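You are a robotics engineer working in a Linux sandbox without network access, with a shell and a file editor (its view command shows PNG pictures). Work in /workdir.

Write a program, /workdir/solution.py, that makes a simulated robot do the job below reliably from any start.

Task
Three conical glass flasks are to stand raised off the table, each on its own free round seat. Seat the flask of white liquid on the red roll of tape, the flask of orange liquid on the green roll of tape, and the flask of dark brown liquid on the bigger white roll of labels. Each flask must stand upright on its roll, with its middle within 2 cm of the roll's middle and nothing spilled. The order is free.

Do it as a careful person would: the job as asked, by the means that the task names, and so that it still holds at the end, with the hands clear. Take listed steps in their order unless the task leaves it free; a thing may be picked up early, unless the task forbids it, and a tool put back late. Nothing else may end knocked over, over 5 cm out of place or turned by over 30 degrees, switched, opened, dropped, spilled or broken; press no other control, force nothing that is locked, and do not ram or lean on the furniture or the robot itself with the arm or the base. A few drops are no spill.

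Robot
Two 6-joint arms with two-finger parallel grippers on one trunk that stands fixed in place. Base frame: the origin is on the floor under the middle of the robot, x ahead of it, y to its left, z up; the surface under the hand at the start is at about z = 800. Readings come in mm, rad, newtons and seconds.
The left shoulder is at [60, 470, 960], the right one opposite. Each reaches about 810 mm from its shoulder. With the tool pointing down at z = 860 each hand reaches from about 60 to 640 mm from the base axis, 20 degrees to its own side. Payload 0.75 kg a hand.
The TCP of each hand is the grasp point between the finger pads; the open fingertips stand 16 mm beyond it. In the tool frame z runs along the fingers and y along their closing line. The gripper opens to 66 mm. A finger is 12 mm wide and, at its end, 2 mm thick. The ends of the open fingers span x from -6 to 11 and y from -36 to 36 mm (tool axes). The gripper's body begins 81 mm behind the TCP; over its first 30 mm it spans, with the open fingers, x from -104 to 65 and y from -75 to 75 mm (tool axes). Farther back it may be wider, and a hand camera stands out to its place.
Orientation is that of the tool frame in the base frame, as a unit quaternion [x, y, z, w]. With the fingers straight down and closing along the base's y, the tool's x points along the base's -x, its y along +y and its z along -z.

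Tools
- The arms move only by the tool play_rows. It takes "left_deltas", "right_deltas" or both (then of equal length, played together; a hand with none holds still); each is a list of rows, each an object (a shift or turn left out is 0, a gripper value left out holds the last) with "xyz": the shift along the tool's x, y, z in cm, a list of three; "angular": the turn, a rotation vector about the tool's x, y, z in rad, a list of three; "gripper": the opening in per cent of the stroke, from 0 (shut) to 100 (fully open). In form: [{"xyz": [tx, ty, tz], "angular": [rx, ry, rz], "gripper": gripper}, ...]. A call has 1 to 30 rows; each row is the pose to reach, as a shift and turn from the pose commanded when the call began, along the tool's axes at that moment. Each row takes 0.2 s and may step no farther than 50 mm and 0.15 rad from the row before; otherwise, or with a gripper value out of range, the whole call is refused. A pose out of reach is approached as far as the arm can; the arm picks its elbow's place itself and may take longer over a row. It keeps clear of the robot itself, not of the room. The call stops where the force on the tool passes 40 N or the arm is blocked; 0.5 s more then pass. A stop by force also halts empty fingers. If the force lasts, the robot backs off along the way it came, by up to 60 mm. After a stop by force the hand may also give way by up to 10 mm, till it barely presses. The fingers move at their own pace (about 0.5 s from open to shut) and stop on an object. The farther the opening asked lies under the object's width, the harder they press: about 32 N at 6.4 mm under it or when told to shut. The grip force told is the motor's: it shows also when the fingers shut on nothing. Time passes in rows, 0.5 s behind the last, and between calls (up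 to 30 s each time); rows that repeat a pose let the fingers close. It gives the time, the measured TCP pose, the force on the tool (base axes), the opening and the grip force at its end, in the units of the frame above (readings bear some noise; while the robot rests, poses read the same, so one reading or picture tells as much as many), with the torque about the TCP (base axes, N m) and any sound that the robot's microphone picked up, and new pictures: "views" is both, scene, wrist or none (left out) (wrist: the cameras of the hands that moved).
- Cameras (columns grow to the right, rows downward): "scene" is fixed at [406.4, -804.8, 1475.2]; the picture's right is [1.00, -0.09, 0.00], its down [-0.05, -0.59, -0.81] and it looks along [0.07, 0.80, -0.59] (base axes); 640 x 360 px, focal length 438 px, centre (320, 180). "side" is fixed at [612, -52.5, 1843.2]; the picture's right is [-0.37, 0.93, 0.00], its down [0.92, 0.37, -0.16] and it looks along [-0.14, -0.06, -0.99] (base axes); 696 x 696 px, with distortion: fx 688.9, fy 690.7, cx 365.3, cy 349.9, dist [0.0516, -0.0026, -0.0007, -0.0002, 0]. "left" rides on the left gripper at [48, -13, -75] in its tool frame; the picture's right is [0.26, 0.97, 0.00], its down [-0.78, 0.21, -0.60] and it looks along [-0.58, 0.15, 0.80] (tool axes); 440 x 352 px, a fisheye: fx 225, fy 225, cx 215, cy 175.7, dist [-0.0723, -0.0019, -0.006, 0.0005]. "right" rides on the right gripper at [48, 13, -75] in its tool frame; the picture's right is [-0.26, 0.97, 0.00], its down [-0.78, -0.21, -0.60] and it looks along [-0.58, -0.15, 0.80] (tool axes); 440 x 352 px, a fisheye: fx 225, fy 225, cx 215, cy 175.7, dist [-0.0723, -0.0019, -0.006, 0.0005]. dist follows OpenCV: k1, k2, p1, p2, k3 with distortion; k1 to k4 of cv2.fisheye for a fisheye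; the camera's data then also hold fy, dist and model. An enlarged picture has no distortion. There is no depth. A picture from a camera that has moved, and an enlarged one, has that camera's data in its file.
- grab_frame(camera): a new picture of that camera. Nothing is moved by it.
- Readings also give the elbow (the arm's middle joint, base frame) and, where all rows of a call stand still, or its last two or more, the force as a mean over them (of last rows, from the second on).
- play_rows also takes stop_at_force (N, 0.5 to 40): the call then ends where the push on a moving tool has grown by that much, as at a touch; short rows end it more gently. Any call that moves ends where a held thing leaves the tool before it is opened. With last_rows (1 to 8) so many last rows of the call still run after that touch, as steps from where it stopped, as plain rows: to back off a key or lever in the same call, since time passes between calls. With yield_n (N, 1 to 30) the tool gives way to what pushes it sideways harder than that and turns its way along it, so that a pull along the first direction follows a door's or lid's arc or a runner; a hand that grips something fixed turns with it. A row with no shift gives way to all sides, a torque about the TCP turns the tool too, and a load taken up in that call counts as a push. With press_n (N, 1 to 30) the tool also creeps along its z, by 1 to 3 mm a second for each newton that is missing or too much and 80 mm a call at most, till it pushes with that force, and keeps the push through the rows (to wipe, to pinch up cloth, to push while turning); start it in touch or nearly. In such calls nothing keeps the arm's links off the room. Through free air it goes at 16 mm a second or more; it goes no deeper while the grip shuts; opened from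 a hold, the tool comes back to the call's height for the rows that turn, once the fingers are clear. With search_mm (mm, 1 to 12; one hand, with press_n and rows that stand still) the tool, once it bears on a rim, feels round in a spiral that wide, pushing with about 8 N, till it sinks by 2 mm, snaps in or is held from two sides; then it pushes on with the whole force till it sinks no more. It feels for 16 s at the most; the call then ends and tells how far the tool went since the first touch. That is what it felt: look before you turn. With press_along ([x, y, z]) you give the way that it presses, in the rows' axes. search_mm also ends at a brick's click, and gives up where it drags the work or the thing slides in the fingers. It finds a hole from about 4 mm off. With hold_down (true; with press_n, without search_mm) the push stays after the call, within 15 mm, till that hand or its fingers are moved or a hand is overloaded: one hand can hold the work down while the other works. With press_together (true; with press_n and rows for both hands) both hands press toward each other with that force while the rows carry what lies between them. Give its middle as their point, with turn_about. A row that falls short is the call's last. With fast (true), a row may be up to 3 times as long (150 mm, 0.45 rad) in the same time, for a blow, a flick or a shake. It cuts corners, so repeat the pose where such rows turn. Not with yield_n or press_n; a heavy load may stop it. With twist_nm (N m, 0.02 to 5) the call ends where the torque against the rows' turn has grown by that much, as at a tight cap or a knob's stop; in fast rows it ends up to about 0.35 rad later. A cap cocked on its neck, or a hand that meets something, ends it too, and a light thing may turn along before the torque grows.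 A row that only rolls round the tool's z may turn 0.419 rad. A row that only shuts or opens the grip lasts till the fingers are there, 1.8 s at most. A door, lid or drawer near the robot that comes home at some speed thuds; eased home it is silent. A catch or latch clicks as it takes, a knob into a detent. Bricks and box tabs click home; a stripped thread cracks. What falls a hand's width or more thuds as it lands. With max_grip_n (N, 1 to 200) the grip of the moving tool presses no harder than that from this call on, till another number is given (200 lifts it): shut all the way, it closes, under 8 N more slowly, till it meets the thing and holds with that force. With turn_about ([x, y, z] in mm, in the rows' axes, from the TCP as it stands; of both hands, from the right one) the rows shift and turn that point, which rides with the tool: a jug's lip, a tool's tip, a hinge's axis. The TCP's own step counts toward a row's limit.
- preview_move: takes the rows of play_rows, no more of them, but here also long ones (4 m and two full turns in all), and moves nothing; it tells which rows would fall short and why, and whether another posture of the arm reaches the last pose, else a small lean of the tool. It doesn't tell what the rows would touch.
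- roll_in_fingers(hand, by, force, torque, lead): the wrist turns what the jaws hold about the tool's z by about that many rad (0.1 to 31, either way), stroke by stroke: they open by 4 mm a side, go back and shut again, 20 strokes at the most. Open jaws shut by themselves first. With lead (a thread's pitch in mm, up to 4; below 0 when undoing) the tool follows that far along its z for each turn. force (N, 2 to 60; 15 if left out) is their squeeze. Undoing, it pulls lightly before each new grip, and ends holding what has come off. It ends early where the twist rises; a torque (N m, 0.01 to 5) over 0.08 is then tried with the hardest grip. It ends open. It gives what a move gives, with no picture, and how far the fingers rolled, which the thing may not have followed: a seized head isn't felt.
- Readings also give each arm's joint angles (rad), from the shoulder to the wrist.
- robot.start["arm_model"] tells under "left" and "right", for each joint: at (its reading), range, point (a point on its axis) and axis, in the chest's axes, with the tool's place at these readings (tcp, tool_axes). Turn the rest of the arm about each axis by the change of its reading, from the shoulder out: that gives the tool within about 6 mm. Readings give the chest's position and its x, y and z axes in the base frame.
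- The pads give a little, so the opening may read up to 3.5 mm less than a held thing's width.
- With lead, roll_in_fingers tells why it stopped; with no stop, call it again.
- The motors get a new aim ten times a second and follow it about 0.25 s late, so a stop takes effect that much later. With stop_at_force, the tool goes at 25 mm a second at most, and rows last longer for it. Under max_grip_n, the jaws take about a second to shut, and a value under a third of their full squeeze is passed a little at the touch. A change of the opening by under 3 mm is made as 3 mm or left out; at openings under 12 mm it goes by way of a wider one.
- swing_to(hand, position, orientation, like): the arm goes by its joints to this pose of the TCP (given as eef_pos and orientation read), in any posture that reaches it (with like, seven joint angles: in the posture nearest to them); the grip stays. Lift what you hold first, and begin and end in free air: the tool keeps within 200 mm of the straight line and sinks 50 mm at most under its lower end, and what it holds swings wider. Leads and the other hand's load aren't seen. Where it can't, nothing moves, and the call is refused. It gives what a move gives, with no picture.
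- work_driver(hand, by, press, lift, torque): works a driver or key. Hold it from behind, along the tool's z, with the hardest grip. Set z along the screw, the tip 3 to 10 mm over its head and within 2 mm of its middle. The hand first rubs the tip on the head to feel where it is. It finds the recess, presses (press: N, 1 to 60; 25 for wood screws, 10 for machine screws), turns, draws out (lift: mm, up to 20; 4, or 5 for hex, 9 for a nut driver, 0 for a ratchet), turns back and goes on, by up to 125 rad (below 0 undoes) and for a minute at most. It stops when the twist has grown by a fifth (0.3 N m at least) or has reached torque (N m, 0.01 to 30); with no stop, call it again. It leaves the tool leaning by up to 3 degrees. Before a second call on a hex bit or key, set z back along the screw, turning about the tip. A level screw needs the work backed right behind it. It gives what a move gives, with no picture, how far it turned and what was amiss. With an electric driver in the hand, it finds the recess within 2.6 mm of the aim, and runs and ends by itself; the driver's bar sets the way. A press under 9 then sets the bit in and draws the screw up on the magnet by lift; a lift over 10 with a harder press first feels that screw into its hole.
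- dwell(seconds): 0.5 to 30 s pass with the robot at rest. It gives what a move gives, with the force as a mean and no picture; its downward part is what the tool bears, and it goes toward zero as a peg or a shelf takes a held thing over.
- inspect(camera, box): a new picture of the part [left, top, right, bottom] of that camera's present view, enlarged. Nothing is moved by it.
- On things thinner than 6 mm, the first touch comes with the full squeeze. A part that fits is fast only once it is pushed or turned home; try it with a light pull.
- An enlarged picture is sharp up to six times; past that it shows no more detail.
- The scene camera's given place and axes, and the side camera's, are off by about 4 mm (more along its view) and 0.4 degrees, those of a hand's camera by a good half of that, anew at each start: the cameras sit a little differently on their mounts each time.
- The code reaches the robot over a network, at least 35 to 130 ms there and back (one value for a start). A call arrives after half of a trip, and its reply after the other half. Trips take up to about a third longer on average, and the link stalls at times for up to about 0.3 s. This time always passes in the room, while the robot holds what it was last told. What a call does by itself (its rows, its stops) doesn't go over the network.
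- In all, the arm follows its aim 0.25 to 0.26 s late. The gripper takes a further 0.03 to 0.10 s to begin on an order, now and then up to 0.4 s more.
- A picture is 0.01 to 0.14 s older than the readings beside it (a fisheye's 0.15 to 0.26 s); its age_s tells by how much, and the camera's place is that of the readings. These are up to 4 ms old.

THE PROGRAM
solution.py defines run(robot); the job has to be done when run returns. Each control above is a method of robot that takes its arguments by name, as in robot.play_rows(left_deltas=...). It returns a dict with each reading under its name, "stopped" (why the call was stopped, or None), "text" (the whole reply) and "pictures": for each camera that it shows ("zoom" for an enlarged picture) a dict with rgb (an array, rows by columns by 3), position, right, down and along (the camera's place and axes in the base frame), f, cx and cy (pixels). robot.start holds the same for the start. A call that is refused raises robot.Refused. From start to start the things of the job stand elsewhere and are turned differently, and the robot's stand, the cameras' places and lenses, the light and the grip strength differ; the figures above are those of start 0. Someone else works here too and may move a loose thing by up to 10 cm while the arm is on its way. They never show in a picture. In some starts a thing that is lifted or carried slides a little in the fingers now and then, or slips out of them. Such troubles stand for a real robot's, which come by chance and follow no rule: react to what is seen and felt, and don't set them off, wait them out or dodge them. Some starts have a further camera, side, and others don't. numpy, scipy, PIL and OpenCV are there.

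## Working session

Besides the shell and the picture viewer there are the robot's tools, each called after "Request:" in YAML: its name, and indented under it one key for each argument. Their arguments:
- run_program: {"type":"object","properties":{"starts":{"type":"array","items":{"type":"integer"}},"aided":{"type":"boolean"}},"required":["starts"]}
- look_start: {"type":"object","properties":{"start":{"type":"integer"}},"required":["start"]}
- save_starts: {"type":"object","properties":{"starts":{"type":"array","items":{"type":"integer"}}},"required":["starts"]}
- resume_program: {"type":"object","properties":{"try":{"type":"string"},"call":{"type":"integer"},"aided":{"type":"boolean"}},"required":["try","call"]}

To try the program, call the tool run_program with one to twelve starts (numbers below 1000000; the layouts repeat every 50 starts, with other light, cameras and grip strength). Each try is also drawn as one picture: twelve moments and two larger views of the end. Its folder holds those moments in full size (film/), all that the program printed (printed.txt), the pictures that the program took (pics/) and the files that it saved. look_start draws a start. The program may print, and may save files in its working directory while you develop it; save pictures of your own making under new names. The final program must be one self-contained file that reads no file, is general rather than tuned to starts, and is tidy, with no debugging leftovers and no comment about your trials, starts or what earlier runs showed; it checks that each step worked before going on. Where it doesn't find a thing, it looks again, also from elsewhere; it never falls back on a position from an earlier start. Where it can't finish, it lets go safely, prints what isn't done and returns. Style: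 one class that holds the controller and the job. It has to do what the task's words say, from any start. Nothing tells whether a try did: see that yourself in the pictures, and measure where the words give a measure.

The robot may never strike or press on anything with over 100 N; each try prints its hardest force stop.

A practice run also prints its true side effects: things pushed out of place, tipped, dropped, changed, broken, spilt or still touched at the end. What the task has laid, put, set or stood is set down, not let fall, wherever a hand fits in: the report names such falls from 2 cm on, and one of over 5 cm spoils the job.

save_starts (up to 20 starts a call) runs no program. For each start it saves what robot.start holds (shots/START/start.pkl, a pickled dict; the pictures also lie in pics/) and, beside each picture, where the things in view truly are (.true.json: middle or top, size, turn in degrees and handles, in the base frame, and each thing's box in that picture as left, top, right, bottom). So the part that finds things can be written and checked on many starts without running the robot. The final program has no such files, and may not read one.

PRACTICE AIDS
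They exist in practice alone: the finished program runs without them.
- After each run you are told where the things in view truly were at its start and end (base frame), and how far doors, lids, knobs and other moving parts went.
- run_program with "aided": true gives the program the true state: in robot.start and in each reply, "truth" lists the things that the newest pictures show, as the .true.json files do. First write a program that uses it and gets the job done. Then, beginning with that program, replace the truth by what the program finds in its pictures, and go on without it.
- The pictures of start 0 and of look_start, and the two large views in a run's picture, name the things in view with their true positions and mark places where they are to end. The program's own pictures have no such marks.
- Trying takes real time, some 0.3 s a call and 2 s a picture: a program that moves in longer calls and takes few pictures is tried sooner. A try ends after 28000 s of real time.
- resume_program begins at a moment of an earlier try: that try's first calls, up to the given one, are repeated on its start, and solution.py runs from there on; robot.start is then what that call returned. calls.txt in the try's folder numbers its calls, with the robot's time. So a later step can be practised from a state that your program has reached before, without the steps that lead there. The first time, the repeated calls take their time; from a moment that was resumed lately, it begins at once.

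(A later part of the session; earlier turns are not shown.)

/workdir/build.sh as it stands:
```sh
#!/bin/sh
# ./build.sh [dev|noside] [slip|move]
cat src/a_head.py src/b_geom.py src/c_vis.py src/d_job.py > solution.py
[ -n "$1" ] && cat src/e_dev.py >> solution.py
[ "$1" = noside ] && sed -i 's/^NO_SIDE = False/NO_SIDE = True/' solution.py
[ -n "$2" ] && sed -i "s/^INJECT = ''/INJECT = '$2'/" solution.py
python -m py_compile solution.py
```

```bash
cd /workdir && ./build.sh && wc -l solution.py && awk 'length>100' solution.py | wc -l && sed -n 1,420p solution.py
```

```text
1024 solution.py
0
"""Seat three conical flasks on their rolls.

Each flask is taken by the neck from the side, with the hand camera on top. The fixed
cameras map the table, and the hand camera ties the soft arm to that map.
Lengths are in mm, angles in rad, and a thing's place is the middle of its foot.
"""
import itertools

import cv2
import numpy as np
from scipy.optimize import least_squares
from scipy.spatial.transform import Rotation

SEAT_OF = {"white": "red", "orange": "green", "dark": "label"}
TITLE = {"white": "flask of white liquid", "orange": "flask of orange liquid",
         "dark": "flask of dark brown liquid", "red": "red tape", "green": "green tape",
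         "label": "label roll"}
OUTWARD = {"left": 1.0, "right": -1.0}
UP = np.array([0.0, 0.0, 1.0])
TABLE_Z = 800.0

# Bodies as stacks of cylinders: radius, bottom, top.
FLASK_RADIUS = 42
FLASK_BODY = [(FLASK_RADIUS, 0, 25), (38, 25, 50), (32, 50, 75), (26, 75, 100), (20, 100, 145)]
BODY = {"white": FLASK_BODY, "orange": FLASK_BODY, "dark": FLASK_BODY,
        "red": [(31, 0, 19)], "green": [(31, 0, 19)], "label": [(40, 0, 40)]}
HEIGHT = {name: body[-1][2] for name, body in BODY.items()}

# The open hand as balls in the tool frame: x, y, z, radius.
HAND_BALLS = np.array(
    [(2, side * y, z, r) for side in (1, -1)
     for y, z, r in ((35, 8, 9), (40, -20, 13), (48, -52, 20))]
    + [(0, y, -98, 28) for y in (-52, -26, 0, 26, 52)]
    + [(50, 0, -82, 24), (-50, 0, -102, 28), (-80, 0, -102, 33),
       (0, 0, -145, 38), (0, 0, -200, 40)], float)
FOREARM_RADIUS = 35.0

GRIP_HEIGHT = 121.0     # of the grip above the flask's foot
NECK_WIDTHS = (27, 41)  # what the gripper may read on a neck
MOST_SLIDE = 8.0        # a flask that slides farther in the fingers is gripped anew
STANDOFF = 100.0        # where the straight way in to a neck begins
WITHDRAWAL = 60.0       # the straight way out
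CLEARANCE = 16.0        # under a carried flask
LAST_LOOK = 108.0       # a carried flask stops this short of its seat, to leave it in view
TRANSIT_Z = 1100.0
MOVE_RANGE = 135.0      # how far from its last place a thing is looked for first
WELL_SEATED = 14.0
PITCHES = np.radians([30, 38, 20, 10])
# Heights that a flask may be carried over, and their costs: a low flask cannot fall far.
CARRY_OVER = {0: 0, HEIGHT["red"]: 8, HEIGHT["label"]: 20, HEIGHT["white"]: 45}
PATIENCE = 15           # attempts for each flask; one that ends without a grip counts thrice


# ---------------------------------------------------------------- geometry

def unit(vector):
    return vector / np.linalg.norm(vector, axis=-1, keepdims=True)


def turn(rotvec):
    return Rotation.from_rotvec(rotvec).as_matrix()


def turn_between(start, end):
    """The rotation vector, in base axes, that takes one orientation to another."""
    return Rotation.from_matrix(end @ start.T).as_rotvec()


def apart(a, b):
    """Distance as seen from above."""
    return float(np.hypot(a[0] - b[0], a[1] - b[1]))


def at_level(place, level):
    return np.array([place[0], place[1], level])


def bearing(start, end):
    return np.arctan2(end[1] - start[1], end[0] - start[0])


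def ahead(heading):
    return np.array([np.cos(heading), np.sin(heading), 0.0])


def grip_axes(heading, pitch):
    """Tool axes with the fingers pitched down, closing level, and the camera on top."""
    z = ahead(heading) * np.cos(pitch) - UP * np.sin(pitch)
    x = ahead(heading) * np.sin(pitch) + UP * np.cos(pitch)
    return np.column_stack([x, np.cross(z, x), z])


def between(poses, step, angle_step):
    """Places and axes that fill a chain of poses in steps no longer than those given."""
    places, axes = [poses[0][0][None]], [poses[0][1][None]]
    for (p0, r0), (p1, r1) in zip(poses, poses[1:]):
        swing = turn_between(r0, r1)
        count = max(np.linalg.norm(p1 - p0) / step, np.linalg.norm(swing) / angle_step, 1)
        share = np.linspace(0, 1, int(np.ceil(count)) + 1)[1:, None]
        places.append(p0 + share * (p1 - p0))
        axes.append(turn(share * swing) @ r0)
    return np.concatenate(places), np.concatenate(axes)


def read_arm(model, chest):
    """Link lengths and joint conventions out of the robot's own arm model."""
    point, axis, at = np.array(model["point"]), np.array(model["axis"]), model["at"]
    upper, fore = point[3] - point[1], point[5] - point[3]
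    return {"shoulder": point[1] + chest,
            "upper": np.linalg.norm(upper),
            "fore": np.linalg.norm(fore),
            "hand": np.linalg.norm(model["tcp"] - point[5]),
            "crank": np.arctan2(np.cross(UP, upper) @ axis[1], upper[2]) - at[1],
            "sense": np.sign(axis[0][2]),
            "range": np.array(model["range"])}


def arm_postures(arm, places, axes):
    """Joint angles, elbows, wrists and the spare reach for tool poses, with the elbow up."""
    wrist = places - arm["hand"] * axes[:, :, 2]
    reach = wrist - arm["shoulder"]
    waist = np.arctan2(reach[:, 1], reach[:, 0])
    span = np.linalg.norm(reach, axis=1)
    lean = np.arccos(reach[:, 2] / span)
    a, b = arm["upper"], arm["fore"]
    upper = lean - np.arccos(np.clip((a * a + span ** 2 - b * b) / (2 * a * span), -1, 1))
    fore = lean + np.arccos(np.clip((b * b + span ** 2 - a * a) / (2 * b * span), -1, 1))
    elbow = arm["shoulder"] + a * np.column_stack(
        [np.sin(upper) * np.cos(waist), np.sin(upper) * np.sin(waist), np.cos(upper)])
    m = Rotation.from_euler("ZY", np.column_stack([waist, fore])).inv().as_matrix() @ axes
    shoulder = upper - arm["crank"]
    joints = np.column_stack([
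        arm["sense"] * waist, shoulder, np.zeros(len(span)), fore - shoulder,
        arm["sense"] * np.arctan2(m[:, 1, 2], m[:, 0, 2]),
        np.arccos(np.clip(m[:, 2, 2], -1, 1)),
        arm["sense"] * np.arctan2(m[:, 2, 1], -m[:, 2, 0])])
    return joints, elbow, wrist, a + b - span


def arm_poses(arm, joints):
    """Tool places and axes for joint angles."""
    waist, roll, spin = arm["sense"] * joints[:, [0, 4, 6]].T
    upper, fore = joints[:, 1] + arm["crank"], joints[:, 1] + joints[:, 3]
    link = [Rotation.from_euler("ZY", np.column_stack([waist, lean])) for lean in (upper, fore)]
    axes = (link[1] * Rotation.from_euler("ZYZ", np.column_stack([roll, joints[:, 5], spin]))
            ).as_matrix()
    wrist = arm["shoulder"] + link[0].apply(arm["upper"] * UP) + link[1].apply(arm["fore"] * UP)
    return wrist + arm["hand"] * axes[:, :, 2], axes


def cylinders(places, but):
    """All bodies but one as rows of x, y, radius, bottom, top."""
    return np.array([(x, y, radius, z + bottom, z + top)
                     for name, (x, y, z) in places.items() if name != but
                     for radius, bottom, top in BODY[name]]).reshape(-1, 5)


def least_gap(points, solids, radius=0.0, height=0.0, pad=0.0):
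    """The least gap between upright cylinders on the points, grown by pad, and the solids."""
    if not len(solids):
        return np.inf
    x, y, z = (points[..., i, None] for i in range(3))
    across = np.hypot(x - solids[:, 0], y - solids[:, 1]) - solids[:, 2] - radius
    upright = np.maximum(z - solids[:, 4], solids[:, 3] - z - height)
    gap = np.where((across > 0) & (upright > 0),
                   np.hypot(across, upright), np.maximum(across, upright))
    return float((gap.min(-1) - pad).min())


def path_room(arm, skew, poses, solids, laden=False):
    """The least room along a path of the hand, with or without a flask. Little spare reach
    counts as little room, and a path that the arm can't follow at ease gives -inf."""
    places, axes = between(poses, 20.0, 0.1)
    joints, elbow, wrist, spare = arm_postures(arm, places - skew[3:], turn(-skew[:3]) @ axes)
    margin = np.minimum(joints - arm["range"][:, 0], arm["range"][:, 1] - joints)
    if (spare.min() < 6 or joints[:, 5].min() < 0.26 or np.delete(margin, 2, 1).min() < 0.2
            or np.abs(np.diff(joints, axis=0)).max(initial=0) > 0.7):
        return -np.inf
    balls = places[:, None] + HAND_BALLS[:, :3] @ axes.transpose(0, 2, 1)
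    forearm = wrist[:, None] + np.linspace(0.15, 0.75, 4)[:, None] * (elbow - wrist)[:, None]
    room = min(least_gap(balls, solids, pad=HAND_BALLS[:, 3]),
               least_gap(forearm, solids, pad=FOREARM_RADIUS), 8 + 0.4 * spare.min())
    for radius, bottom, top in FLASK_BODY if laden else []:
        slabs = places + (bottom - GRIP_HEIGHT) * UP
        room = min(room, least_gap(slabs, solids, radius, top - bottom))
    return room


def axes_merit(score):
    """What the room round a grip adds to a plan's score; lack of it weighs much."""
    return 0.1 * score - max(15 - score, 0)


# ---------------------------------------------------------------- vision

# Outlines as rings (radius, height), each with the mix of red, green and blue that
# falls off across it from the inside to the outside.
LIQUID = [(39.5, 2), (40.8, 6), (36.5, 16)]
TAPE = [(30.7, 0), (30.7, 19)]
OUTLINES = {
    "white": [(LIQUID, (1, 0, 0))],
    "orange": [(LIQUID, (0.6, 0, -0.6))],
    "dark": [(LIQUID, (0, -1.5, 0))],
    "red": [(TAPE, (0.7, -0.7, 0)), ([(16.8, 19)], (-0.7, 0, 0))],
    "green": [(TAPE, (0, 2, -2.5)), ([(16.8, 19)], (-0.7, 0, 0))],
    "label": [([(39.7, 0), (39.7, 40)], (1, 0, 0)), ([(13.1, 40)], (0, 0, -0.8))],
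}
# A flask's rim shows as two thin dark rings: radius, height.
RIM = [(18.6, 144.5), (15.9, 141.5)]
# The coloured face of each thing: height, inner radius, outer radius.
FACE = {"white": (10, 0, 38), "orange": (10, 0, 38), "dark": (10, 0, 38),
        "red": (15, 19, 31), "green": (15, 19, 31), "label": (32, 15, 40)}
CIRCLE = np.array([(np.cos(a), np.sin(a), 0) for a in np.radians(np.arange(0, 360, 5))])
CELL = 3.0
GRID = np.stack(np.meshgrid(np.arange(240, 960, CELL), np.arange(-720, 720, CELL),
                            [0.0], indexing="ij"), -1)[:, :, 0]


def make_view(picture):
    """A picture with its camera, and its colours as multiples of the table's colour."""
    view = {key: picture.get(key) for key in ("f", "fy", "cx", "cy", "dist", "model")}
    axes = np.column_stack([picture["right"], picture["down"], picture["along"]])
    view["axes"] = Rotation.from_matrix(axes).as_matrix()
    view["place"] = np.array(picture["position"], float)
    rgb = picture["rgb"].astype(np.float32)
    middle = GRID[(np.abs(GRID[..., 1]) < 400) & (np.abs(GRID[..., 0] - 580) < 220)]
    table = sample(rgb, project(view, middle[None, ::7] + TABLE_Z * UP))[0]
    table = table[np.isfinite(table[:, 0])]
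    if len(table) < 50:
        table = rgb.reshape(-1, 3)
    table = table[table[:, 1] >= 0.6 * np.percentile(table[:, 1], 80)]
    view["colour"] = rgb / np.maximum(np.median(table, axis=0), 1).astype(np.float32)
    grey = cv2.GaussianBlur(view["colour"].mean(2), (0, 0), 0.6)
    filled = cv2.morphologyEx(grey, cv2.MORPH_CLOSE,
                              cv2.getStructuringElement(cv2.MORPH_ELLIPSE, (5, 5)))
    view["lines"] = np.minimum((filled - grey) / (filled + 0.3) / 0.07, 1)
    return view


def project(view, points):
    """Pixel columns and rows of points in the base frame; NaN behind the camera."""
    x, y, z = np.moveaxis((points - view["place"]) @ view["axes"], -1, 0)
    z, k = np.where(z > 1, z, np.nan), view["dist"]
    a, b = x / z, y / z
    r2 = a * a + b * b + 1e-12
    if view["model"] == "fisheye":
        angle = np.arctan(np.sqrt(r2))
        scale = angle * np.polyval([*k[::-1], 1], angle ** 2) / np.sqrt(r2)
        a, b = a * scale, b * scale
    elif k is not None:
        scale = np.where(r2 < 2, np.polyval([k[4], k[1], k[0], 1], r2), np.nan)
        a, b = (a * scale + 2 * k[2] * a * b + k[3] * (r2 + 2 * a * a),
                b * scale + 2 * k[3] * a * b + k[2] * (r2 + 2 * b * b))
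    return np.stack([view["cx"] + view["f"] * a, view["cy"] + (view["fy"] or view["f"]) * b],
                    -1) - 0.5


def sample(image, pixels):
    """The image at a two-dimensional array of pixels; NaN outside it."""
    pixels = np.nan_to_num(pixels, nan=-9.0).clip(-9, 9999).astype(np.float32)
    return cv2.remap(image, pixels, None, cv2.INTER_LINEAR,
                     borderMode=cv2.BORDER_CONSTANT, borderValue=(np.nan,) * 4)


def ramp(value, low, high):
    return np.clip((value - low) / (high - low), 0, 1)


def likeness(name, colour):
    """How much each pixel has the colour of the named thing, from 0 to 1."""
    red, green, blue = np.moveaxis(np.log(colour + 0.02), -1, 0)
    warm, yellow = red - green, green - blue
    if name == "red":
        return ramp(warm - yellow, 0.45, 0.75) * ramp(red, -0.4, -0.1)
    if name == "orange":
        return ramp(yellow, 0.2, 0.35) * ramp(warm, 0.1, 0.25) * ramp(red, 0.0, 0.15)
    if name == "green":
        return ramp(yellow - warm, 0.15, 0.35)
    if name == "dark":
        return ramp(-np.maximum(red, green), 0.15, 0.5)
    seen = np.nan_to_num(red, nan=0.0)
    level = cv2.medianBlur(np.uint8(np.clip(128 + 100 * seen, 98, 255)), 51) / 100 - 1.28
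    headroom = np.clip(np.percentile(seen, 99.9) - level, 0.1, 0.5)
    return ramp((red - level) / headroom, 0.3, 0.7) * ramp(-yellow, -0.25, -0.1)


def ring_mean(image, inner, outer):
    steps = np.arange(-int(outer / CELL), int(outer / CELL) + 1) * CELL
    radius = np.hypot(steps[:, None], steps)
    kernel = ((radius >= inner) & (radius <= outer)).astype(np.float32)
    return cv2.filter2D(image, -1, kernel / kernel.sum(), borderType=cv2.BORDER_CONSTANT)


def candidates(view, name, level, near=None, within=np.inf):
    """Places on that level where a patch has the thing's colour and size, best first."""
    height, inner, outer = FACE[name]
    colour = sample(view["colour"], project(view, GRID + (level + height) * UP))
    like = np.nan_to_num(likeness(name, colour)).astype(np.float32)
    score = ring_mean(like, inner + 2 * bool(inner), outer - 3)
    score -= ring_mean(like, outer + 8, outer + 22)
    if name == "white":
        score *= ramp(ring_mean(like, 0, 16), 0.6, 0.9)
    if near is not None:
        score[np.linalg.norm(GRID[..., :2] - near[:2], axis=-1) > within] = 0
    found = []
    while len(found) < 6 and score.max() > 0.3:
        cell = np.unravel_index(score.argmax(), score.shape)
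        found.append((GRID[cell] + level * UP, score[cell]))
        score[np.linalg.norm(GRID - GRID[cell], axis=-1) < 45] = 0
    return found


def ray_frame(direction):
    along = unit(direction)
    across = unit(np.cross(along, [0.6, 0.8, 0.01]))
    return np.column_stack([across, np.cross(along, across), along])


def outline(view, foot, rings, frame):
    """Evenly spaced points on the silhouette of a stack of rings, and their outward normals."""
    points = np.concatenate([foot + radius * CIRCLE + height * UP for radius, height in rings])
    local = (points - view["place"]) @ frame
    flat = np.float32(1000 * local[:, :2] / local[:, 2:])
    hull = cv2.convexHull(flat, returnPoints=False)[:, 0]
    hull = np.append(hull, hull[0])
    run = np.append(0, np.cumsum(np.linalg.norm(np.diff(flat[hull], axis=0), axis=1)))
    even = np.linspace(0, run[-1], len(CIRCLE), endpoint=False)
    points = np.column_stack([np.interp(even, run, column) for column in points[hull].T])
    pixels = project(view, points)
    tangent = np.roll(pixels, -1, 0) - np.roll(pixels, 1, 0)
    normals = unit(tangent[:, ::-1] * [1, -1])
    return points, normals * np.sign(np.nansum(normals * (pixels - np.nanmean(pixels, axis=0))))


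def edge_profiles(view, shape, foot, frame, offsets):
    """For each outline point: the edge strength at these offsets along its normal, and
    how many pixels it moves outward for each mm that the thing moves along the frame."""
    strengths, slopes = [], []
    for index, (rings, mix) in enumerate(OUTLINES[shape]):
        points, normals = outline(view, foot, rings, frame)
        pixels = project(view, points)
        slopes.append(np.column_stack([
            np.sum((project(view, points + axis) - pixels) * normals, 1) for axis in frame.T]))
        probes = pixels[:, None] + offsets[:, None] * normals[:, None]
        inside = sample(view["colour"], probes - normals[:, None])
        outside = sample(view["colour"], probes + normals[:, None])
        strength = (inside - outside) @ np.array(mix, np.float32)
        if index == 0:
            beyond = sample(view["colour"], probes + 3 * normals[:, None])
            strength[(beyond[..., 1] < 0.42) & (beyond[..., 2] > beyond[..., 1])] = 0
        strengths.append(strength)
    return np.nan_to_num(np.concatenate(strengths)), np.nan_to_num(np.concatenate(slopes))


def trace(view, shape, foot, span=12.0, depth=0.12):
    """Fit a shape to the edges within span of a guess and within that share of its range.

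    Gives the foot, its covariance, the line of sight and the share of the outline found.
    """
    height = np.mean([ring[1] for ring in OUTLINES[shape][0][0]])
    sight = foot + height * UP - view["place"]
    distance, frame = np.linalg.norm(sight), ray_frame(sight)
    if distance < 50 or not frame[:, 2] @ view["axes"][:, 2] > 0.35:
        return None
    per_mm = view["f"] / distance
    size = OUTLINES[shape][0][0][0][0] * per_mm
    step = max(0.7, span * per_mm / 14)
    reach = 1.5 * span * per_mm + depth * size + 3
    offsets = np.arange(-reach, reach, 0.5)
    strength, slope = edge_profiles(view, shape, foot, frame, offsets)
    peaks = strength.max(1).reshape(len(OUTLINES[shape]), -1)
    strong = np.repeat(np.maximum(np.percentile(peaks, 60, axis=1), 0.15), peaks.shape[1])
    votes = cv2.GaussianBlur(np.clip(strength / strong[:, None], 0, 1), (0, 1), step)
    sideways = np.linspace(-span, span, 2 * int(np.ceil(span * per_mm / step)) + 1)
    ranges = distance * np.linspace(-depth, depth, 2 * int(np.ceil(depth * size / 0.7)) + 1)
    shifts = np.array(list(itertools.product(sideways, sideways, ranges)))
    columns = np.clip(np.rint(2 * (shifts @ slope.T + reach)).astype(int), 0, len(offsets) - 1)
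    foot = foot + frame @ shifts[votes[np.arange(len(votes)), columns].sum(1).argmax()]

    offsets = np.arange(-2.5, 2.6, 0.25)
    prior = np.diag([0.01, 0.01, 1 / (depth * distance) ** 2])
    for tolerance in (2.0, 1.5, 1.2):
        strength, slope = edge_profiles(view, shape, foot, frame, offsets)
        peak = strength.max(1)
        crest = np.maximum(strength - 0.7 * peak[:, None], 0)
        miss = crest @ offsets / (crest.sum(1) + 1e-9)
        weight = ramp(peak / strong, 0.15, 0.45) * ramp(-np.abs(miss), -tolerance, -tolerance / 2)
        normal = slope.T @ (weight[:, None] * slope)
        foot = foot + frame @ np.linalg.solve(normal + prior, slope.T @ (weight * miss))
    # Neighbouring edge points err alike, so a whole outline counts as a few of them.
    covariance = np.linalg.inv(normal * 20 / len(weight) + prior)
    covariance += np.diag([0.5, 0.5, 0.012 * distance]) ** 2
    return {"foot": foot, "covariance": frame @ covariance @ frame.T,
            "ray": unit(foot + height * UP - view["place"]),
            "support": min(part.mean() for part in np.split(weight, len(OUTLINES[shape])))}


def trace_rim(view, foot, span=10.0, depth=0.06, up=UP):
    """Like trace, for the rim of a flask whose axis points up that way."""
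    sight = foot + RIM[0][1] * up - view["place"]
    distance, frame = np.linalg.norm(sight), ray_frame(sight)
    if distance < 40 or not frame[:, 2] @ view["axes"][:, 2] > 0.35:
        return None
    rings = [radius * CIRCLE[::2] @ ray_frame(up).T + height * up for radius, height in RIM]
    pixel = distance / view["f"]
    box = np.array([span, span, depth * distance])
    cell = max(pixel, span / 12) * np.array([1, 1, 0.6 * distance / RIM[0][0]])
    passes = []
    for blur in (0.5 * cell[0] / pixel, 0.1):
        steps = [range(-count, count + 1) for count in np.rint(box / cell).astype(int)]
        feet = foot + (cell * list(itertools.product(*steps))) @ frame.T
        lines = cv2.GaussianBlur(view["lines"], (0, 0), blur)
        outer, inner = (np.nan_to_num(sample(lines, project(view, feet[:, None] + ring))).mean(1)
                        for ring in rings)
        passes.append(np.sqrt(outer * inner))
        foot, box, cell = feet[passes[-1].argmax()], np.minimum(box, 1.25 * cell), cell / 4
    spread = [0.5 + 0.4 * pixel] * 2 + [distance * (0.012 + 0.03 * pixel)]
    return {"foot": foot, "covariance": frame @ np.diag(spread) ** 2 @ frame.T,
            "ray": unit(foot + RIM[0][1] * up - view["place"]),
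            "support": passes[1].max() - np.median(passes[0])}
```

```bash
cd /workdir && sed -n 420,760p solution.py
```

```text
            "support": passes[1].max() - np.median(passes[0])}


def on_level(sighting, level):
    """Where the line of sight puts the foot if the thing stands on that level."""
    return sighting["foot"] + sighting["ray"] * (level - sighting["foot"][2]) / sighting["ray"][2]


def find(view, name, level, near=None, within=np.inf, depth=0.02):
    """The best sighting of a thing that stands on that level, or None."""
    best = None
    for guess, score in candidates(view, name, level, near, within):
        seen = trace(view, name, guess, depth=depth)
        if seen is None or seen["support"] < 0.5:
            continue
        seen["place"], seen["merit"] = on_level(seen, level), seen["support"] + score
        if name == "white" and (near is None or apart(near, guess) > 40):
            # Other things are white and round as well, but have a core or lack a rim.
            roll = trace(view, "label", on_level(seen, level + 12) - 12 * UP)
            rim = trace_rim(view, seen["place"], depth=depth)
            if (roll and roll["support"] > 0.6
                    or not rim or rim["support"] < max(0.12, (1.65 - seen["merit"]) / 2)):
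                continue
        if best is None or seen["merit"] > best["merit"]:
            best = seen
    return best


def free_table(view, places):
    """For each cell of the grid, how far it is from any edge that no mapped thing explains."""
    fine, broad = (cv2.GaussianBlur(np.log(view["colour"] + 0.1), (0, 0), blur)
                   for blur in (0.8, 1.6))
    edges = cv2.GaussianBlur(np.abs(fine - broad).max(2), (0, 0), 1.0)
    for name, place in places.items():
        rings = [place + (radius + 12) * CIRCLE + (top + 5) * UP for radius, _, top in BODY[name]]
        rings.append(at_level(place, TABLE_Z) + (BODY[name][0][0] + 28) * CIRCLE)
        pixels = np.nan_to_num(project(view, np.concatenate(rings))).clip(-999, 9999)
        cv2.fillConvexPoly(edges, cv2.convexHull(np.int32(pixels)), 0)
    edges = sample(edges, project(view, GRID + TABLE_Z * UP))
    busy = np.uint8(edges > np.nanmedian(edges) + 0.009)
    _, patches, stats, _ = cv2.connectedComponentsWithStats(busy)
    busy[stats[patches, cv2.CC_STAT_AREA] < 20] = 0
    return CELL * cv2.distanceTransform(1 - busy, cv2.DIST_L2, 5)


def least_free(free, places):
    """The least free distance at these places; 0 off the grid."""
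    cells = (places[None, :, 1::-1] - GRID[0, 0, 1::-1]) / CELL
    return float(np.nan_to_num(sample(free, cells)).min())


def skewed(view, skew):
    """The view after its camera is turned about the view's pivot and shifted."""
    rotation, pivot = turn(skew[:3]), view["pivot"] + skew[3:]
    return {**view, "axes": rotation @ view["axes"], "pivot": pivot,
            "place": pivot + rotation @ (view["place"] - view["pivot"])}


def tie_to_map(pivot, sightings, places, spread):
    """The turn about the pivot and the shift that bring a camera's sightings onto the map.

    sightings are pairs of a name and a sighting. Each thing may be a little off its mapped
    place, and a few may be far off. Also gives the things' fitted places.
    """
    names = sorted({name for name, _ in sightings})
    whiten = [np.linalg.inv(np.linalg.cholesky(seen["covariance"])) for _, seen in sightings]

    def fitted(x):
        return {name: places[name] + np.append(off, 0)
                for name, off in zip(names, x[6:].reshape(-1, 2))}

    def residuals(x):
        back, feet = turn(x[:3]).T, fitted(x)
        misses = [w @ (pivot + back @ (feet[name] - pivot - x[3:6]) - seen["foot"])
                  for (name, seen), w in zip(sightings, whiten)]
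        misses += list(x[6:].reshape(-1, 2) / 2.5)
        damped = [m * np.sqrt(np.log1p(m @ m / 9 + 1e-9) / (m @ m / 9 + 1e-9)) for m in misses]
        return np.concatenate([x[:6] / spread, *damped])

    starts = [np.zeros(6 + 2 * len(names))]
    for name, seen in sightings:
        starts.append(starts[0].copy())
        starts[-1][6 + 2 * names.index(name):][:2] = (seen["foot"] - places[name])[:2]
    scale = np.append(spread, np.full(2 * len(names), 5.0))
    best = min((least_squares(residuals, x, x_scale=scale, max_nfev=40) for x in starts),
               key=lambda fit: fit.cost)
    return best.x[:6], fitted(best.x)


# ---------------------------------------------------------------- controller and job

class FlaskSeater:
    """Works with one hand at a time. A step that goes wrong raises RuntimeError."""

    def __init__(self, robot):
        self.robot = robot
        self.reading = robot.start
        chest = np.array(robot.start["chest position"])
        self.arms = {hand: read_arm(robot.start["arm_model"][hand], chest) for hand in OUTWARD}
        self.fixed = [camera for camera in ("side", "scene") if camera in robot.start["pictures"]]
        # The turn and shift from what each hand or fixed camera reports to the map.
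        self.skew = {camera: np.zeros(6) for camera in [*OUTWARD, *self.fixed]}
        # How far each joint's aim has to run ahead of it, going down and going up.
        self.slack = {hand: np.zeros((2, 7)) for hand in OUTWARD}
        # The map: where the flasks and rolls stand, and how far the table is free of the rest.
        self.places, self.free = {}, None
        self.hand = self.aim = None
        # The flask in the hand, its foot and axis in the tool frame, and the way it came.
        self.held = self.hang = self.upright = self.trail = None
        # The flasks that were lowered onto their seats and felt to rest there.
        self.rested = set()

    # ------------------------------------------------------------ moving

    def read_pose(self):
        return (np.array(self.reading[self.hand + "_eef_pos"]),
                Rotation.from_quat(self.reading[self.hand + "_orientation"]).as_matrix())

    def pose(self):
        """The hand's pose on the map."""
        (place, axes), skew = self.read_pose(), self.skew[self.hand]
        return place + skew[3:], turn(skew[:3]) @ axes

    def lead(self):
        """How far the joints' aims lie ahead of the joints."""
        places, axes = zip(self.read_pose(), self.aim)
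        joints = arm_postures(self.arms[self.hand], np.array(places), np.array(axes))[0]
        return np.diff(np.unwrap(joints, axis=0), axis=0)[0]

    def swing(self, place, axes):
        like = arm_postures(self.arms[self.hand], place[None], axes[None])[0][0]
        self.aim = self.read_pose()
        self.reading = self.robot.swing_to(
            hand=self.hand, position=place.tolist(), like=like.tolist(),
            orientation=Rotation.from_matrix(axes).as_quat().tolist())
        self.aim = self.read_pose() if self.reading["stopped"] else (place, axes)

    def play(self, aims, **extra):
        for first in range(0, len(aims), 30):
            part, (start, frame) = aims[first:first + 30], self.aim
            rows = [{"xyz": (frame.T @ (place - start) / 10).tolist(),
                     "angular": (frame.T @ turn_between(frame, axes)).tolist(), **extra}
                    for place, axes in part]
            self.reading = self.robot.play_rows(**{self.hand + "_deltas": rows})
            if self.reading["stopped"] or "out of reach" in self.reading["text"]:
                self.aim = self.read_pose()
                raise RuntimeError(self.reading["stopped"] or "a pose is out of reach")
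            self.aim = part[-1]

    def glide(self, poses, step=15.0):
        """Move through poses on the map, with each joint's aim led by its slack."""
        arm, skew, slack = self.arms[self.hand], self.skew[self.hand], self.slack[self.hand]
        places, axes = between([self.pose(), *poses], step, step / 300)
        joints = arm_postures(arm, places - skew[3:], turn(-skew[:3]) @ axes)[0]
        joints = np.unwrap(joints, axis=0)
        moves, leads = np.diff(joints, axis=0), [self.lead()]
        down, up = 0.88 * slack + 0.12 * slack[::-1]
        for move in moves:
            leads.append(np.clip(leads[-1], np.where(move > 0.002, up, -np.inf),
                                 np.where(move < -0.002, down, np.inf)))
        aims = zip(*arm_poses(arm, joints[1:] + leads[1:]))
        self.play(list(zip(*between([self.aim, *aims], 48.0, 0.145)))[1:])
        if step <= 15:
            last, lead = moves[-3:].sum(0), self.lead()
            slack[0] = np.where(last < -0.02, lead, np.minimum(slack[0], lead))
            slack[1] = np.where(last > 0.02, lead, np.maximum(slack[1], lead))

    def settle(self, pose, tolerance):
        """Go to a pose on the map, and make up for what the soft joints leave undone."""
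        for _ in range(6):
            self.glide([pose])
            if np.linalg.norm(self.pose()[0] - pose[0]) < tolerance:
                return
        if np.linalg.norm(self.pose()[0] - pose[0]) > 10:
            raise RuntimeError("the hand does not get to its place")

    def travel(self, place, axes):
        """Go to above a place, on the level that is clear of all things."""
        start, start_axes = self.pose()
        self.glide([(at_level(start, max(start[2], TRANSIT_Z)), start_axes),
                    (at_level(place, TRANSIT_Z), axes)], 35.0)

    def grip(self, opening):
        self.play([self.aim] * 2, gripper=opening)

    def park_pose(self):
        side, shoulder = OUTWARD[self.hand], self.arms[self.hand]["shoulder"]
        place = at_level(shoulder + [260, 90 * side, 0], TRANSIT_Z)
        return place, grip_axes(0.6 * side, PITCHES[0])

    def park(self, hand):
        """Take a hand from its starting pose out of the cameras' way."""
        self.hand = hand
        place, axes = self.park_pose()
        self.swing(place + [0, -90 * OUTWARD[hand], 30], self.read_pose()[1])
        self.swing(place, axes)

    def take_up(self, hand):
        """Work with this hand from now on; it starts out parked."""
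        self.hand = hand
        self.swing(*self.park_pose())

    # ------------------------------------------------------------ looking

    def view(self, camera):
        view = make_view(self.robot.grab_frame(camera=camera)["pictures"][camera])
        view["pivot"] = self.read_pose()[0] if camera == self.hand else view["place"]
        return skewed(view, self.skew[camera])

    def fixed_views(self):
        return [self.view(camera) for camera in self.fixed]

    def tie(self, camera, view, sightings, doubt):
        """Correct a camera's skew, which is in doubt by that many mm, by things on the map."""
        sightings = [(name, seen) for name, seen in sightings if seen and seen["support"] > 0.4]
        spread = doubt * np.repeat([1 / 250 if camera == self.hand else 1 / 600, 1.0], 3)
        change, feet = tie_to_map(view["pivot"], sightings, self.places, spread)
        skew = self.skew[camera]
        skew[:3] = Rotation.from_matrix(turn(change[:3]) @ turn(skew[:3])).as_rotvec()
        skew[3:] += change[3:]
        return skewed(view, change), feet

    def spot(self, views, name, level, near, within):
        """Put a thing on the map if one of the views shows it there."""
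        sightings = [seen for view in views if (seen := find(view, name, level, near, within))]
        if sightings:
            self.places[name] = max(sightings, key=lambda seen: (
                seen["merit"] - 2 * seen["ray"][2]
                + 2 * (near is not None and apart(seen["place"], near) < 15)))["place"]
        return bool(sightings)

    def seat_top(self, flask, places=None):
        seat = SEAT_OF[flask]
        return (places or self.places)[seat] + HEIGHT[seat] * UP

    def survey(self, views):
        """Bring the map up to date; gives the things that are missing in the views."""
        missing = {name for name in BODY if name != self.held
                   and not self.spot(views, name, TABLE_Z, self.places.get(name), MOVE_RANGE)}
        for flask, seat in SEAT_OF.items():
            if flask == self.held or seat not in self.places:
                continue
            # A flask may be on its seat if that is hidden, or too near to leave it room.
            top, hidden = self.seat_top(flask), seat in missing
            close = apart(self.places.get(flask, top), top) < (100 if hidden else 65)
            if (hidden if flask in missing else close) and self.spot(views, flask, top[2], top, 40):
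                missing -= {flask, seat}
        return missing

    def moved_since(self, places):
        return [name for name, place in places.items() if apart(self.places[name], place) > 12]

    def tie_fixed_cameras(self):
        for camera, view in zip(self.fixed, self.fixed_views()):
            sightings = [(name, find(view, name, TABLE_Z)) for name in self.places]
            self.survey([self.tie(camera, view, sightings, 6.0)[0]])

    def look(self, doubt):
        """Tie the hand to the map by its camera; gives the view and the feet that it shows."""
        view = self.view(self.hand)
        covered = [SEAT_OF[name] for name, place in self.places.items() if place[2] > TABLE_Z]
        ranges = {name: np.linalg.norm(place - view["place"])
                  for name, place in self.places.items() if name not in covered}
        sightings = [(name, find(view, name, self.places[name][2], self.places[name],
                                 15 + doubt * (1 + distance / 150), 0.04 + doubt / 150))
                     for name, distance in ranges.items()]
        view, feet = self.tie(self.hand, view, sightings, doubt)
        sightings = [(name, trace(view, name, foot, 4.0, 0.04)) for name, foot in feet.items()]
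        sightings += [(name, trace_rim(view, feet.get(name, self.places[name]), 14.0, 0.1))
                      for name in SEAT_OF if ranges.get(name, np.inf) < 330]
        return self.tie(self.hand, view, sightings, doubt)

    def overlook(self, hand, across):
        self.take_up(hand)
        place = np.array([400.0, across * OUTWARD[hand], TRANSIT_Z])
        heading = bearing(self.arms[hand]["shoulder"], place) + 0.7 * OUTWARD[hand]
        self.travel(place, grip_axes(heading, PITCHES[0]))

    def search(self, missing):
        """Look with the hand cameras from several places; gives what stays missing."""
        for across, hand in itertools.product((0, 250), OUTWARD):
            if not missing:
                break
            if self.attempt(self.overlook, hand, across):
                missing = missing & self.survey([self.look(15.0)[0]])
            self.clear()
        return missing

    # ------------------------------------------------------------ planning

    def laden_room(self, hand, route, solids):
        poses = [(foot + GRIP_HEIGHT * UP, axes) for foot, axes in route]
        return path_room(self.arms[hand], self.skew[hand], poses, solids, laden=True)

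    def goal(self, flask, places):
        """Where a flask is to stand: in its seat's middle, or a little off to make room."""
        top, shift = self.seat_top(flask, places), np.zeros(3)
        for other, seat in SEAT_OF.items():
            if other != flask and {other, seat} <= places.keys():
                beside, share = (other, 1.0) if places[other][2] > TABLE_Z else (seat, 0.5)
                lack = max(2 * FLASK_RADIUS + 9 - apart(top, places[beside]), 0)
                shift += share * lack * ahead(bearing(places[beside], top))
        return top + shift * 9 / max(np.linalg.norm(shift), 9)

    def best_axes(self, hand, pitch, foot, solids, back):
        """The heading with most room to hold a flask at that place: its score and the axes."""
        arm, neck, found = self.arms[hand], foot + GRIP_HEIGHT * UP, []
        for offset in np.radians(np.arange(12, 80, 6)):
            axes = grip_axes(bearing(arm["shoulder"], neck) + OUTWARD[hand] * offset, pitch)
            poses = [(neck + CLEARANCE * UP, axes), (neck, axes), (neck - back * axes[:, 2], axes)]
            room = path_room(arm, self.skew[hand], poses, solids)
            found.append((min(room, 35.0) - 6 * abs(offset - 0.6), axes))
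        return max(found, key=lambda option: option[0])

    def crossings(self, hand, foot, hover, axes, solids):
        """The places from which a flask can cross onto its seat, each with cost and room.

        Along the closing line is best, for then the fingers keep a slipping flask upright.
        """
        for angle in np.radians(np.arange(0, 360, 15)):
            edge = hover + LAST_LOOK * ahead(bearing(hover, hover + axes[:, 2]) + angle)
            room = self.laden_room(hand, [(edge, axes), (hover, axes)], solids) + 7
            detour = apart(foot, edge) - apart(foot, hover)
            if room > 9:
                yield edge, 14 * np.cos(angle) ** 2 + 0.04 * detour, min(room, 25)

    def best_route(self, hand, pitch, foot, axes, flask, places):
        """The way of a held flask to beside its seat: its score, and feet with axes."""
        solids, goal = cylinders(places, but=flask), self.goal(flask, places)
        score, end_axes = self.best_axes(hand, pitch, goal, solids, WITHDRAWAL)
        best, mid_axes = (-np.inf, None), turn(turn_between(axes, end_axes) / 2) @ axes
        if score < 3:
            return best
        options = [(cost + toll + 0.06 * abs(bulge), room, edge, height, bulge)
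                   for edge, cost, room
                   in self.crossings(hand, foot, goal + CLEARANCE * UP, end_axes, solids)
                   for height, toll in CARRY_OVER.items() for bulge in (0, -50, 50, -100, 100)]
        for cost, room, edge, height, bulge in sorted(options, key=lambda option: option[0]):
            if room - cost <= best[0]:
                continue
            start, stop = (at_level(end, TABLE_Z + height + CLEARANCE) for end in (foot, edge))
```

```bash
cd /workdir && sed -n 760,1100p solution.py
```

```text
            start, stop = (at_level(end, TABLE_Z + height + CLEARANCE) for end in (foot, edge))
            via = (start + stop) / 2 + bulge * ahead(bearing(start, stop) + np.pi / 2)
            route = [(start, axes), (via, mid_axes), (stop, end_axes), (edge, end_axes)]
            free = least_free(self.free, between([*route, (goal, end_axes)], 10.0, np.inf)[0])
            cost += np.clip(FLASK_RADIUS + 14 - free, 0, 30)
            room = min(room, self.laden_room(hand, route, solids))
            needed = np.clip(self.laden_room(hand, route[:1], solids) - 1, -3, 5)
            if room > needed and room - cost > best[0]:
                best = room - cost, route
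        return best[0] + axes_merit(score), best[1]

    def plan_flask(self, flask, places):
        """The best way to take a flask for its seat: score, hand, pitch and axes."""
        solids, foot, plans = cylinders(places, but=flask), places[flask], [(-np.inf,)]
        for rank, pitch in enumerate(PITCHES):
            for hand in OUTWARD:
                score, axes = self.best_axes(hand, pitch, foot, solids, STANDOFF)
                if score > 0:
                    route_score = self.best_route(hand, pitch, foot, axes, flask, places)[0]
                    plans.append((route_score + axes_merit(score) - rank, hand, pitch, axes))
            if max(plan[0] for plan in plans) > 10:
                break
        return max(plans, key=lambda plan: plan[0])

    def plan(self, flasks):
        """The flask to begin with so that all have most room, and its hand, pitch and axes."""
        plans, orders = {}, []
        for order in itertools.permutations(flasks):
            places, scores = dict(self.places), []
            for index, flask in enumerate(order):
                key = flask, frozenset(order[:index])
                if key not in plans:
                    plans[key] = self.plan_flask(flask, places)
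                scores.append(plans[key][0])
                places[flask] = self.goal(flask, places)
            if scores and np.isfinite(scores[0]):
                scores = np.maximum(scores, -99)
                orders.append((scores.min() + 0.3 * scores.sum(), order[0]))
        if not orders:
            return None
        flask = max(orders)[1]
        return (flask, *plans[flask, frozenset()][1:])

    # ------------------------------------------------------------ handling

    def sight_neck(self, flask, planned, doubt):
        feet = self.look(doubt)[1]
        if flask not in feet or apart(feet[flask], planned) > 15:
            raise RuntimeError(f"the {TITLE[flask]} is not where it was")
        self.places[flask] = feet[flask]
        return feet[flask] + GRIP_HEIGHT * UP

    def pick(self, flask, axes):
        """Close in on the neck in stages, looking before each, and grip it."""
        places, planned = dict(self.places), self.places[flask]
        self.travel(planned - STANDOFF * axes[:, 2], axes)
        for distance, doubt in ((STANDOFF, 15.0), (45.0, 6.0), (0.0, 4.0)):
            if distance:
                self.survey(self.fixed_views())
            if moved := self.moved_since(places):
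                raise RuntimeError(f"the {TITLE[moved[0]]} has moved")
            neck = self.sight_neck(flask, planned, doubt)
            self.settle((neck - distance * axes[:, 2], axes), 3.5 + distance / 20)
        for _ in range(3):
            neck = self.sight_neck(flask, planned, 4.0)
            if np.linalg.norm(neck - self.pose()[0]) < 4.5:
                break
            self.settle((neck, axes), 3.0)
        place, axes = self.pose()
        if np.linalg.norm(neck - place) > 8:
            raise RuntimeError("the fingers do not get round the neck")
        self.rested.discard(flask)
        self.held, self.upright, self.trail = flask, axes.T @ UP, [self.places[flask]]
        self.hang = axes.T @ (self.places[flask] - place) * [1, 0, 1]
        self.grip(0)
        self.check_hold()

    def holds(self):
        width = self.reading[self.hand + "_gripper_width"]
        return self.held is not None and NECK_WIDTHS[0] < width < NECK_WIDTHS[1]

    def foot(self):
        """Where the held flask's foot is."""
        place, axes = self.pose()
        return place + axes @ self.hang

    def holding(self, foot, axes):
        """The hand's pose that puts the held flask's foot there."""
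        return foot - axes @ self.hang, axes

    def measure_hold(self):
        """See by its rim how the flask hangs in the fingers; gives how far it has slid down."""
        if not self.holds():
            raise RuntimeError("the fingers do not hold the neck")
        view, (place, axes) = self.view(self.hand), self.pose()
        up = axes @ self.upright
        rim = trace_rim(view, place - (GRIP_HEIGHT + 11) * up, 18.0, 0.3, up)
        if rim and rim["support"] > 0.25:
            self.hang = axes.T @ (rim["foot"] - place)
        return -self.hang @ self.upright - GRIP_HEIGHT

    def check_hold(self):
        if self.measure_hold() > MOST_SLIDE:
            raise RuntimeError("the flask has slid in the fingers")

    def bring(self, foot, axes, tolerance=6.0):
        self.settle(self.holding(foot, axes), tolerance)
        self.trail.append(foot)
        self.check_hold()

    def watch(self):
        """Bring the map up to date, and correct the hand's skew by the flask that it holds."""
        views, foot = self.fixed_views(), self.foot()
        self.survey(views)
        for view in views:
            seen = find(view, self.held, foot[2], foot, 30)
            if seen and seen["support"] > 0.6:
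                self.skew[self.hand][3:] += seen["ray"][2] ** 2 * (seen["place"] - foot)
                return

    def follow(self, route):
        """Bring the flask along a route and over its seat; False if a thing moves meanwhile."""
        places, (edge, axes) = dict(self.places), route[-1]
        for point in route[:-1]:
            self.bring(*point)
            self.watch()
            if self.moved_since(places):
                return False
        hover = self.goal(self.held, self.places) + CLEARANCE * UP
        brink = BODY[SEAT_OF[self.held]][0][0] + FLASK_RADIUS + 9
        self.settle(self.holding(edge, axes), 6.0)
        self.bring(hover + brink * ahead(bearing(hover, edge)), axes, 4.0)
        self.bring(hover, axes)
        self.watch()
        return not self.moved_since(places)

    def carry(self, flask, pitch):
        """Get the flask over its seat, by a new route whenever needed; gives the hand's axes."""
        for _ in range(4):
            _, route = self.best_route(self.hand, pitch, self.foot(), self.pose()[1],
                                       flask, self.places)
            if route is None:
                raise RuntimeError(f"there is no way to the {TITLE[SEAT_OF[flask]]}")
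            if self.follow(route):
                return route[-1][1]
        raise RuntimeError("the things do not stay in place")

    def lower(self, level):
        """Lower the flask in small steps until it is borne, which should be near that level."""
        foot, axes = self.foot(), self.pose()[1]
        if foot[2] > level + 10:
            self.glide([self.holding(at_level(foot, level + 8), axes)])
        free_aim, stalls = self.aim, 0
        while stalls < (2 if self.foot()[2] < level + 6 else 4):
            before = self.foot()[2]
            if before < level - 10:
                raise RuntimeError("nothing bears the flask")
            self.glide([self.holding(at_level(foot, before - 4), axes)])
            stalls = stalls + 1 if before - self.foot()[2] < 1.2 else 0
            if not stalls:
                free_aim = self.aim
        self.play([free_aim])

    def let_go(self, level):
        if self.held:
            self.places[self.held], self.held = at_level(self.foot(), level), None
        self.grip(100)

    def set_down(self, spot, axes):
        if apart(self.foot(), spot) > 4:
            self.settle(self.holding(spot + CLEARANCE * UP, axes), 4.0)
        self.lower(spot[2])
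        self.measure_hold()
        if self.foot()[2] > spot[2] + 12:
            raise RuntimeError("the flask meets something too high")
        self.rested.add(self.held)
        self.let_go(spot[2])

    def put_aside(self):
        """Stand the held flask on the table where it is, or else back along the way it came."""
        self.measure_hold()
        solids, axes = cylinders(self.places, but=self.held), self.pose()[1]
        way, _ = between([(foot, axes) for foot in [self.foot(), *self.trail[::-1]]], 15.0, np.inf)
        level = self.trail[0][2]
        for index, spot in enumerate(way):
            if least_gap(at_level(spot, TABLE_Z), solids, FLASK_RADIUS, HEIGHT[self.held]) > 12:
                way, level = way[:index + 1], TABLE_Z
                break
        if apart(way[0], way[-1]) > 8:
            height = max(way[:, 2].max(), self.trail[-1][2])
            self.settle(self.holding(at_level(way[0], height), axes), 5.0)
            self.glide([self.holding(at_level(spot, height), axes) for spot in way])
        self.lower(level)
        self.let_go(level)

    def withdraw(self):
        self.let_go(TABLE_Z)
        if self.reading[self.hand + "_gripper_width"] < NECK_WIDTHS[1] + 10:
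            raise RuntimeError("the fingers have not opened")
        place, axes = self.pose()
        if place[2] < TRANSIT_Z - 50:
            self.glide([(place - WITHDRAWAL * axes[:, 2], axes)])
        self.travel(*self.park_pose())

    def clear(self):
        """Put down what the hand still holds, and take the hand out of the way."""
        for put_down in (self.put_aside, self.put_aside, lambda: self.lower(TABLE_Z)):
            if self.held:
                self.reading = self.robot.dwell(seconds=0.5)
            if self.holds():
                self.attempt(put_down)
        for _ in range(3):
            if self.attempt(self.withdraw):
                return

    # ------------------------------------------------------------ the job

    def attempt(self, step, *arguments):
        """Do a step; a setback in it is told and gives False."""
        try:
            step(*arguments)
        except (RuntimeError, ValueError, self.robot.Refused) as trouble:
            print(f"Setback of the {self.hand} hand: {trouble}")
            return False
        return True

    def seat(self, flask, hand, pitch, axes):
        self.take_up(hand)
        self.pick(flask, axes)
        axes = self.carry(flask, pitch)
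        self.set_down(self.goal(flask, self.places), axes)

    def unseated(self, missing):
        """The flasks that are not both felt and seen to stand well on their seats."""
        return [flask for flask, seat in SEAT_OF.items()
                if flask not in self.rested or {flask, seat} & missing
                or self.places[flask][2] == TABLE_Z
                or apart(self.places[flask], self.places[seat]) > WELL_SEATED]

    def run(self):
        for hand in OUTWARD:
            self.attempt(self.park, hand)
        self.tie_fixed_cameras()
        patience = dict.fromkeys(SEAT_OF, PATIENCE)
        while True:
            views = self.fixed_views()
            missing = self.search(self.survey(views))
            self.free = free_table(views[0], self.places)
            undone = self.unseated(missing)
            plan = self.plan([flask for flask in undone
                              if patience[flask] > 0 and not {flask, SEAT_OF[flask]} & missing])
            if plan is None:
                break
            self.trail = None
            self.attempt(self.seat, *plan)
            self.clear()
            patience[plan[0]] -= 1 if self.trail else 3
        for flask in undone:
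            print(f"Not done: the {TITLE[flask]} is not seated on the {TITLE[SEAT_OF[flask]]}.")
        if not undone:
            print("All three flasks are seated.")


def run(robot):
    FlaskSeater(robot).run()
```

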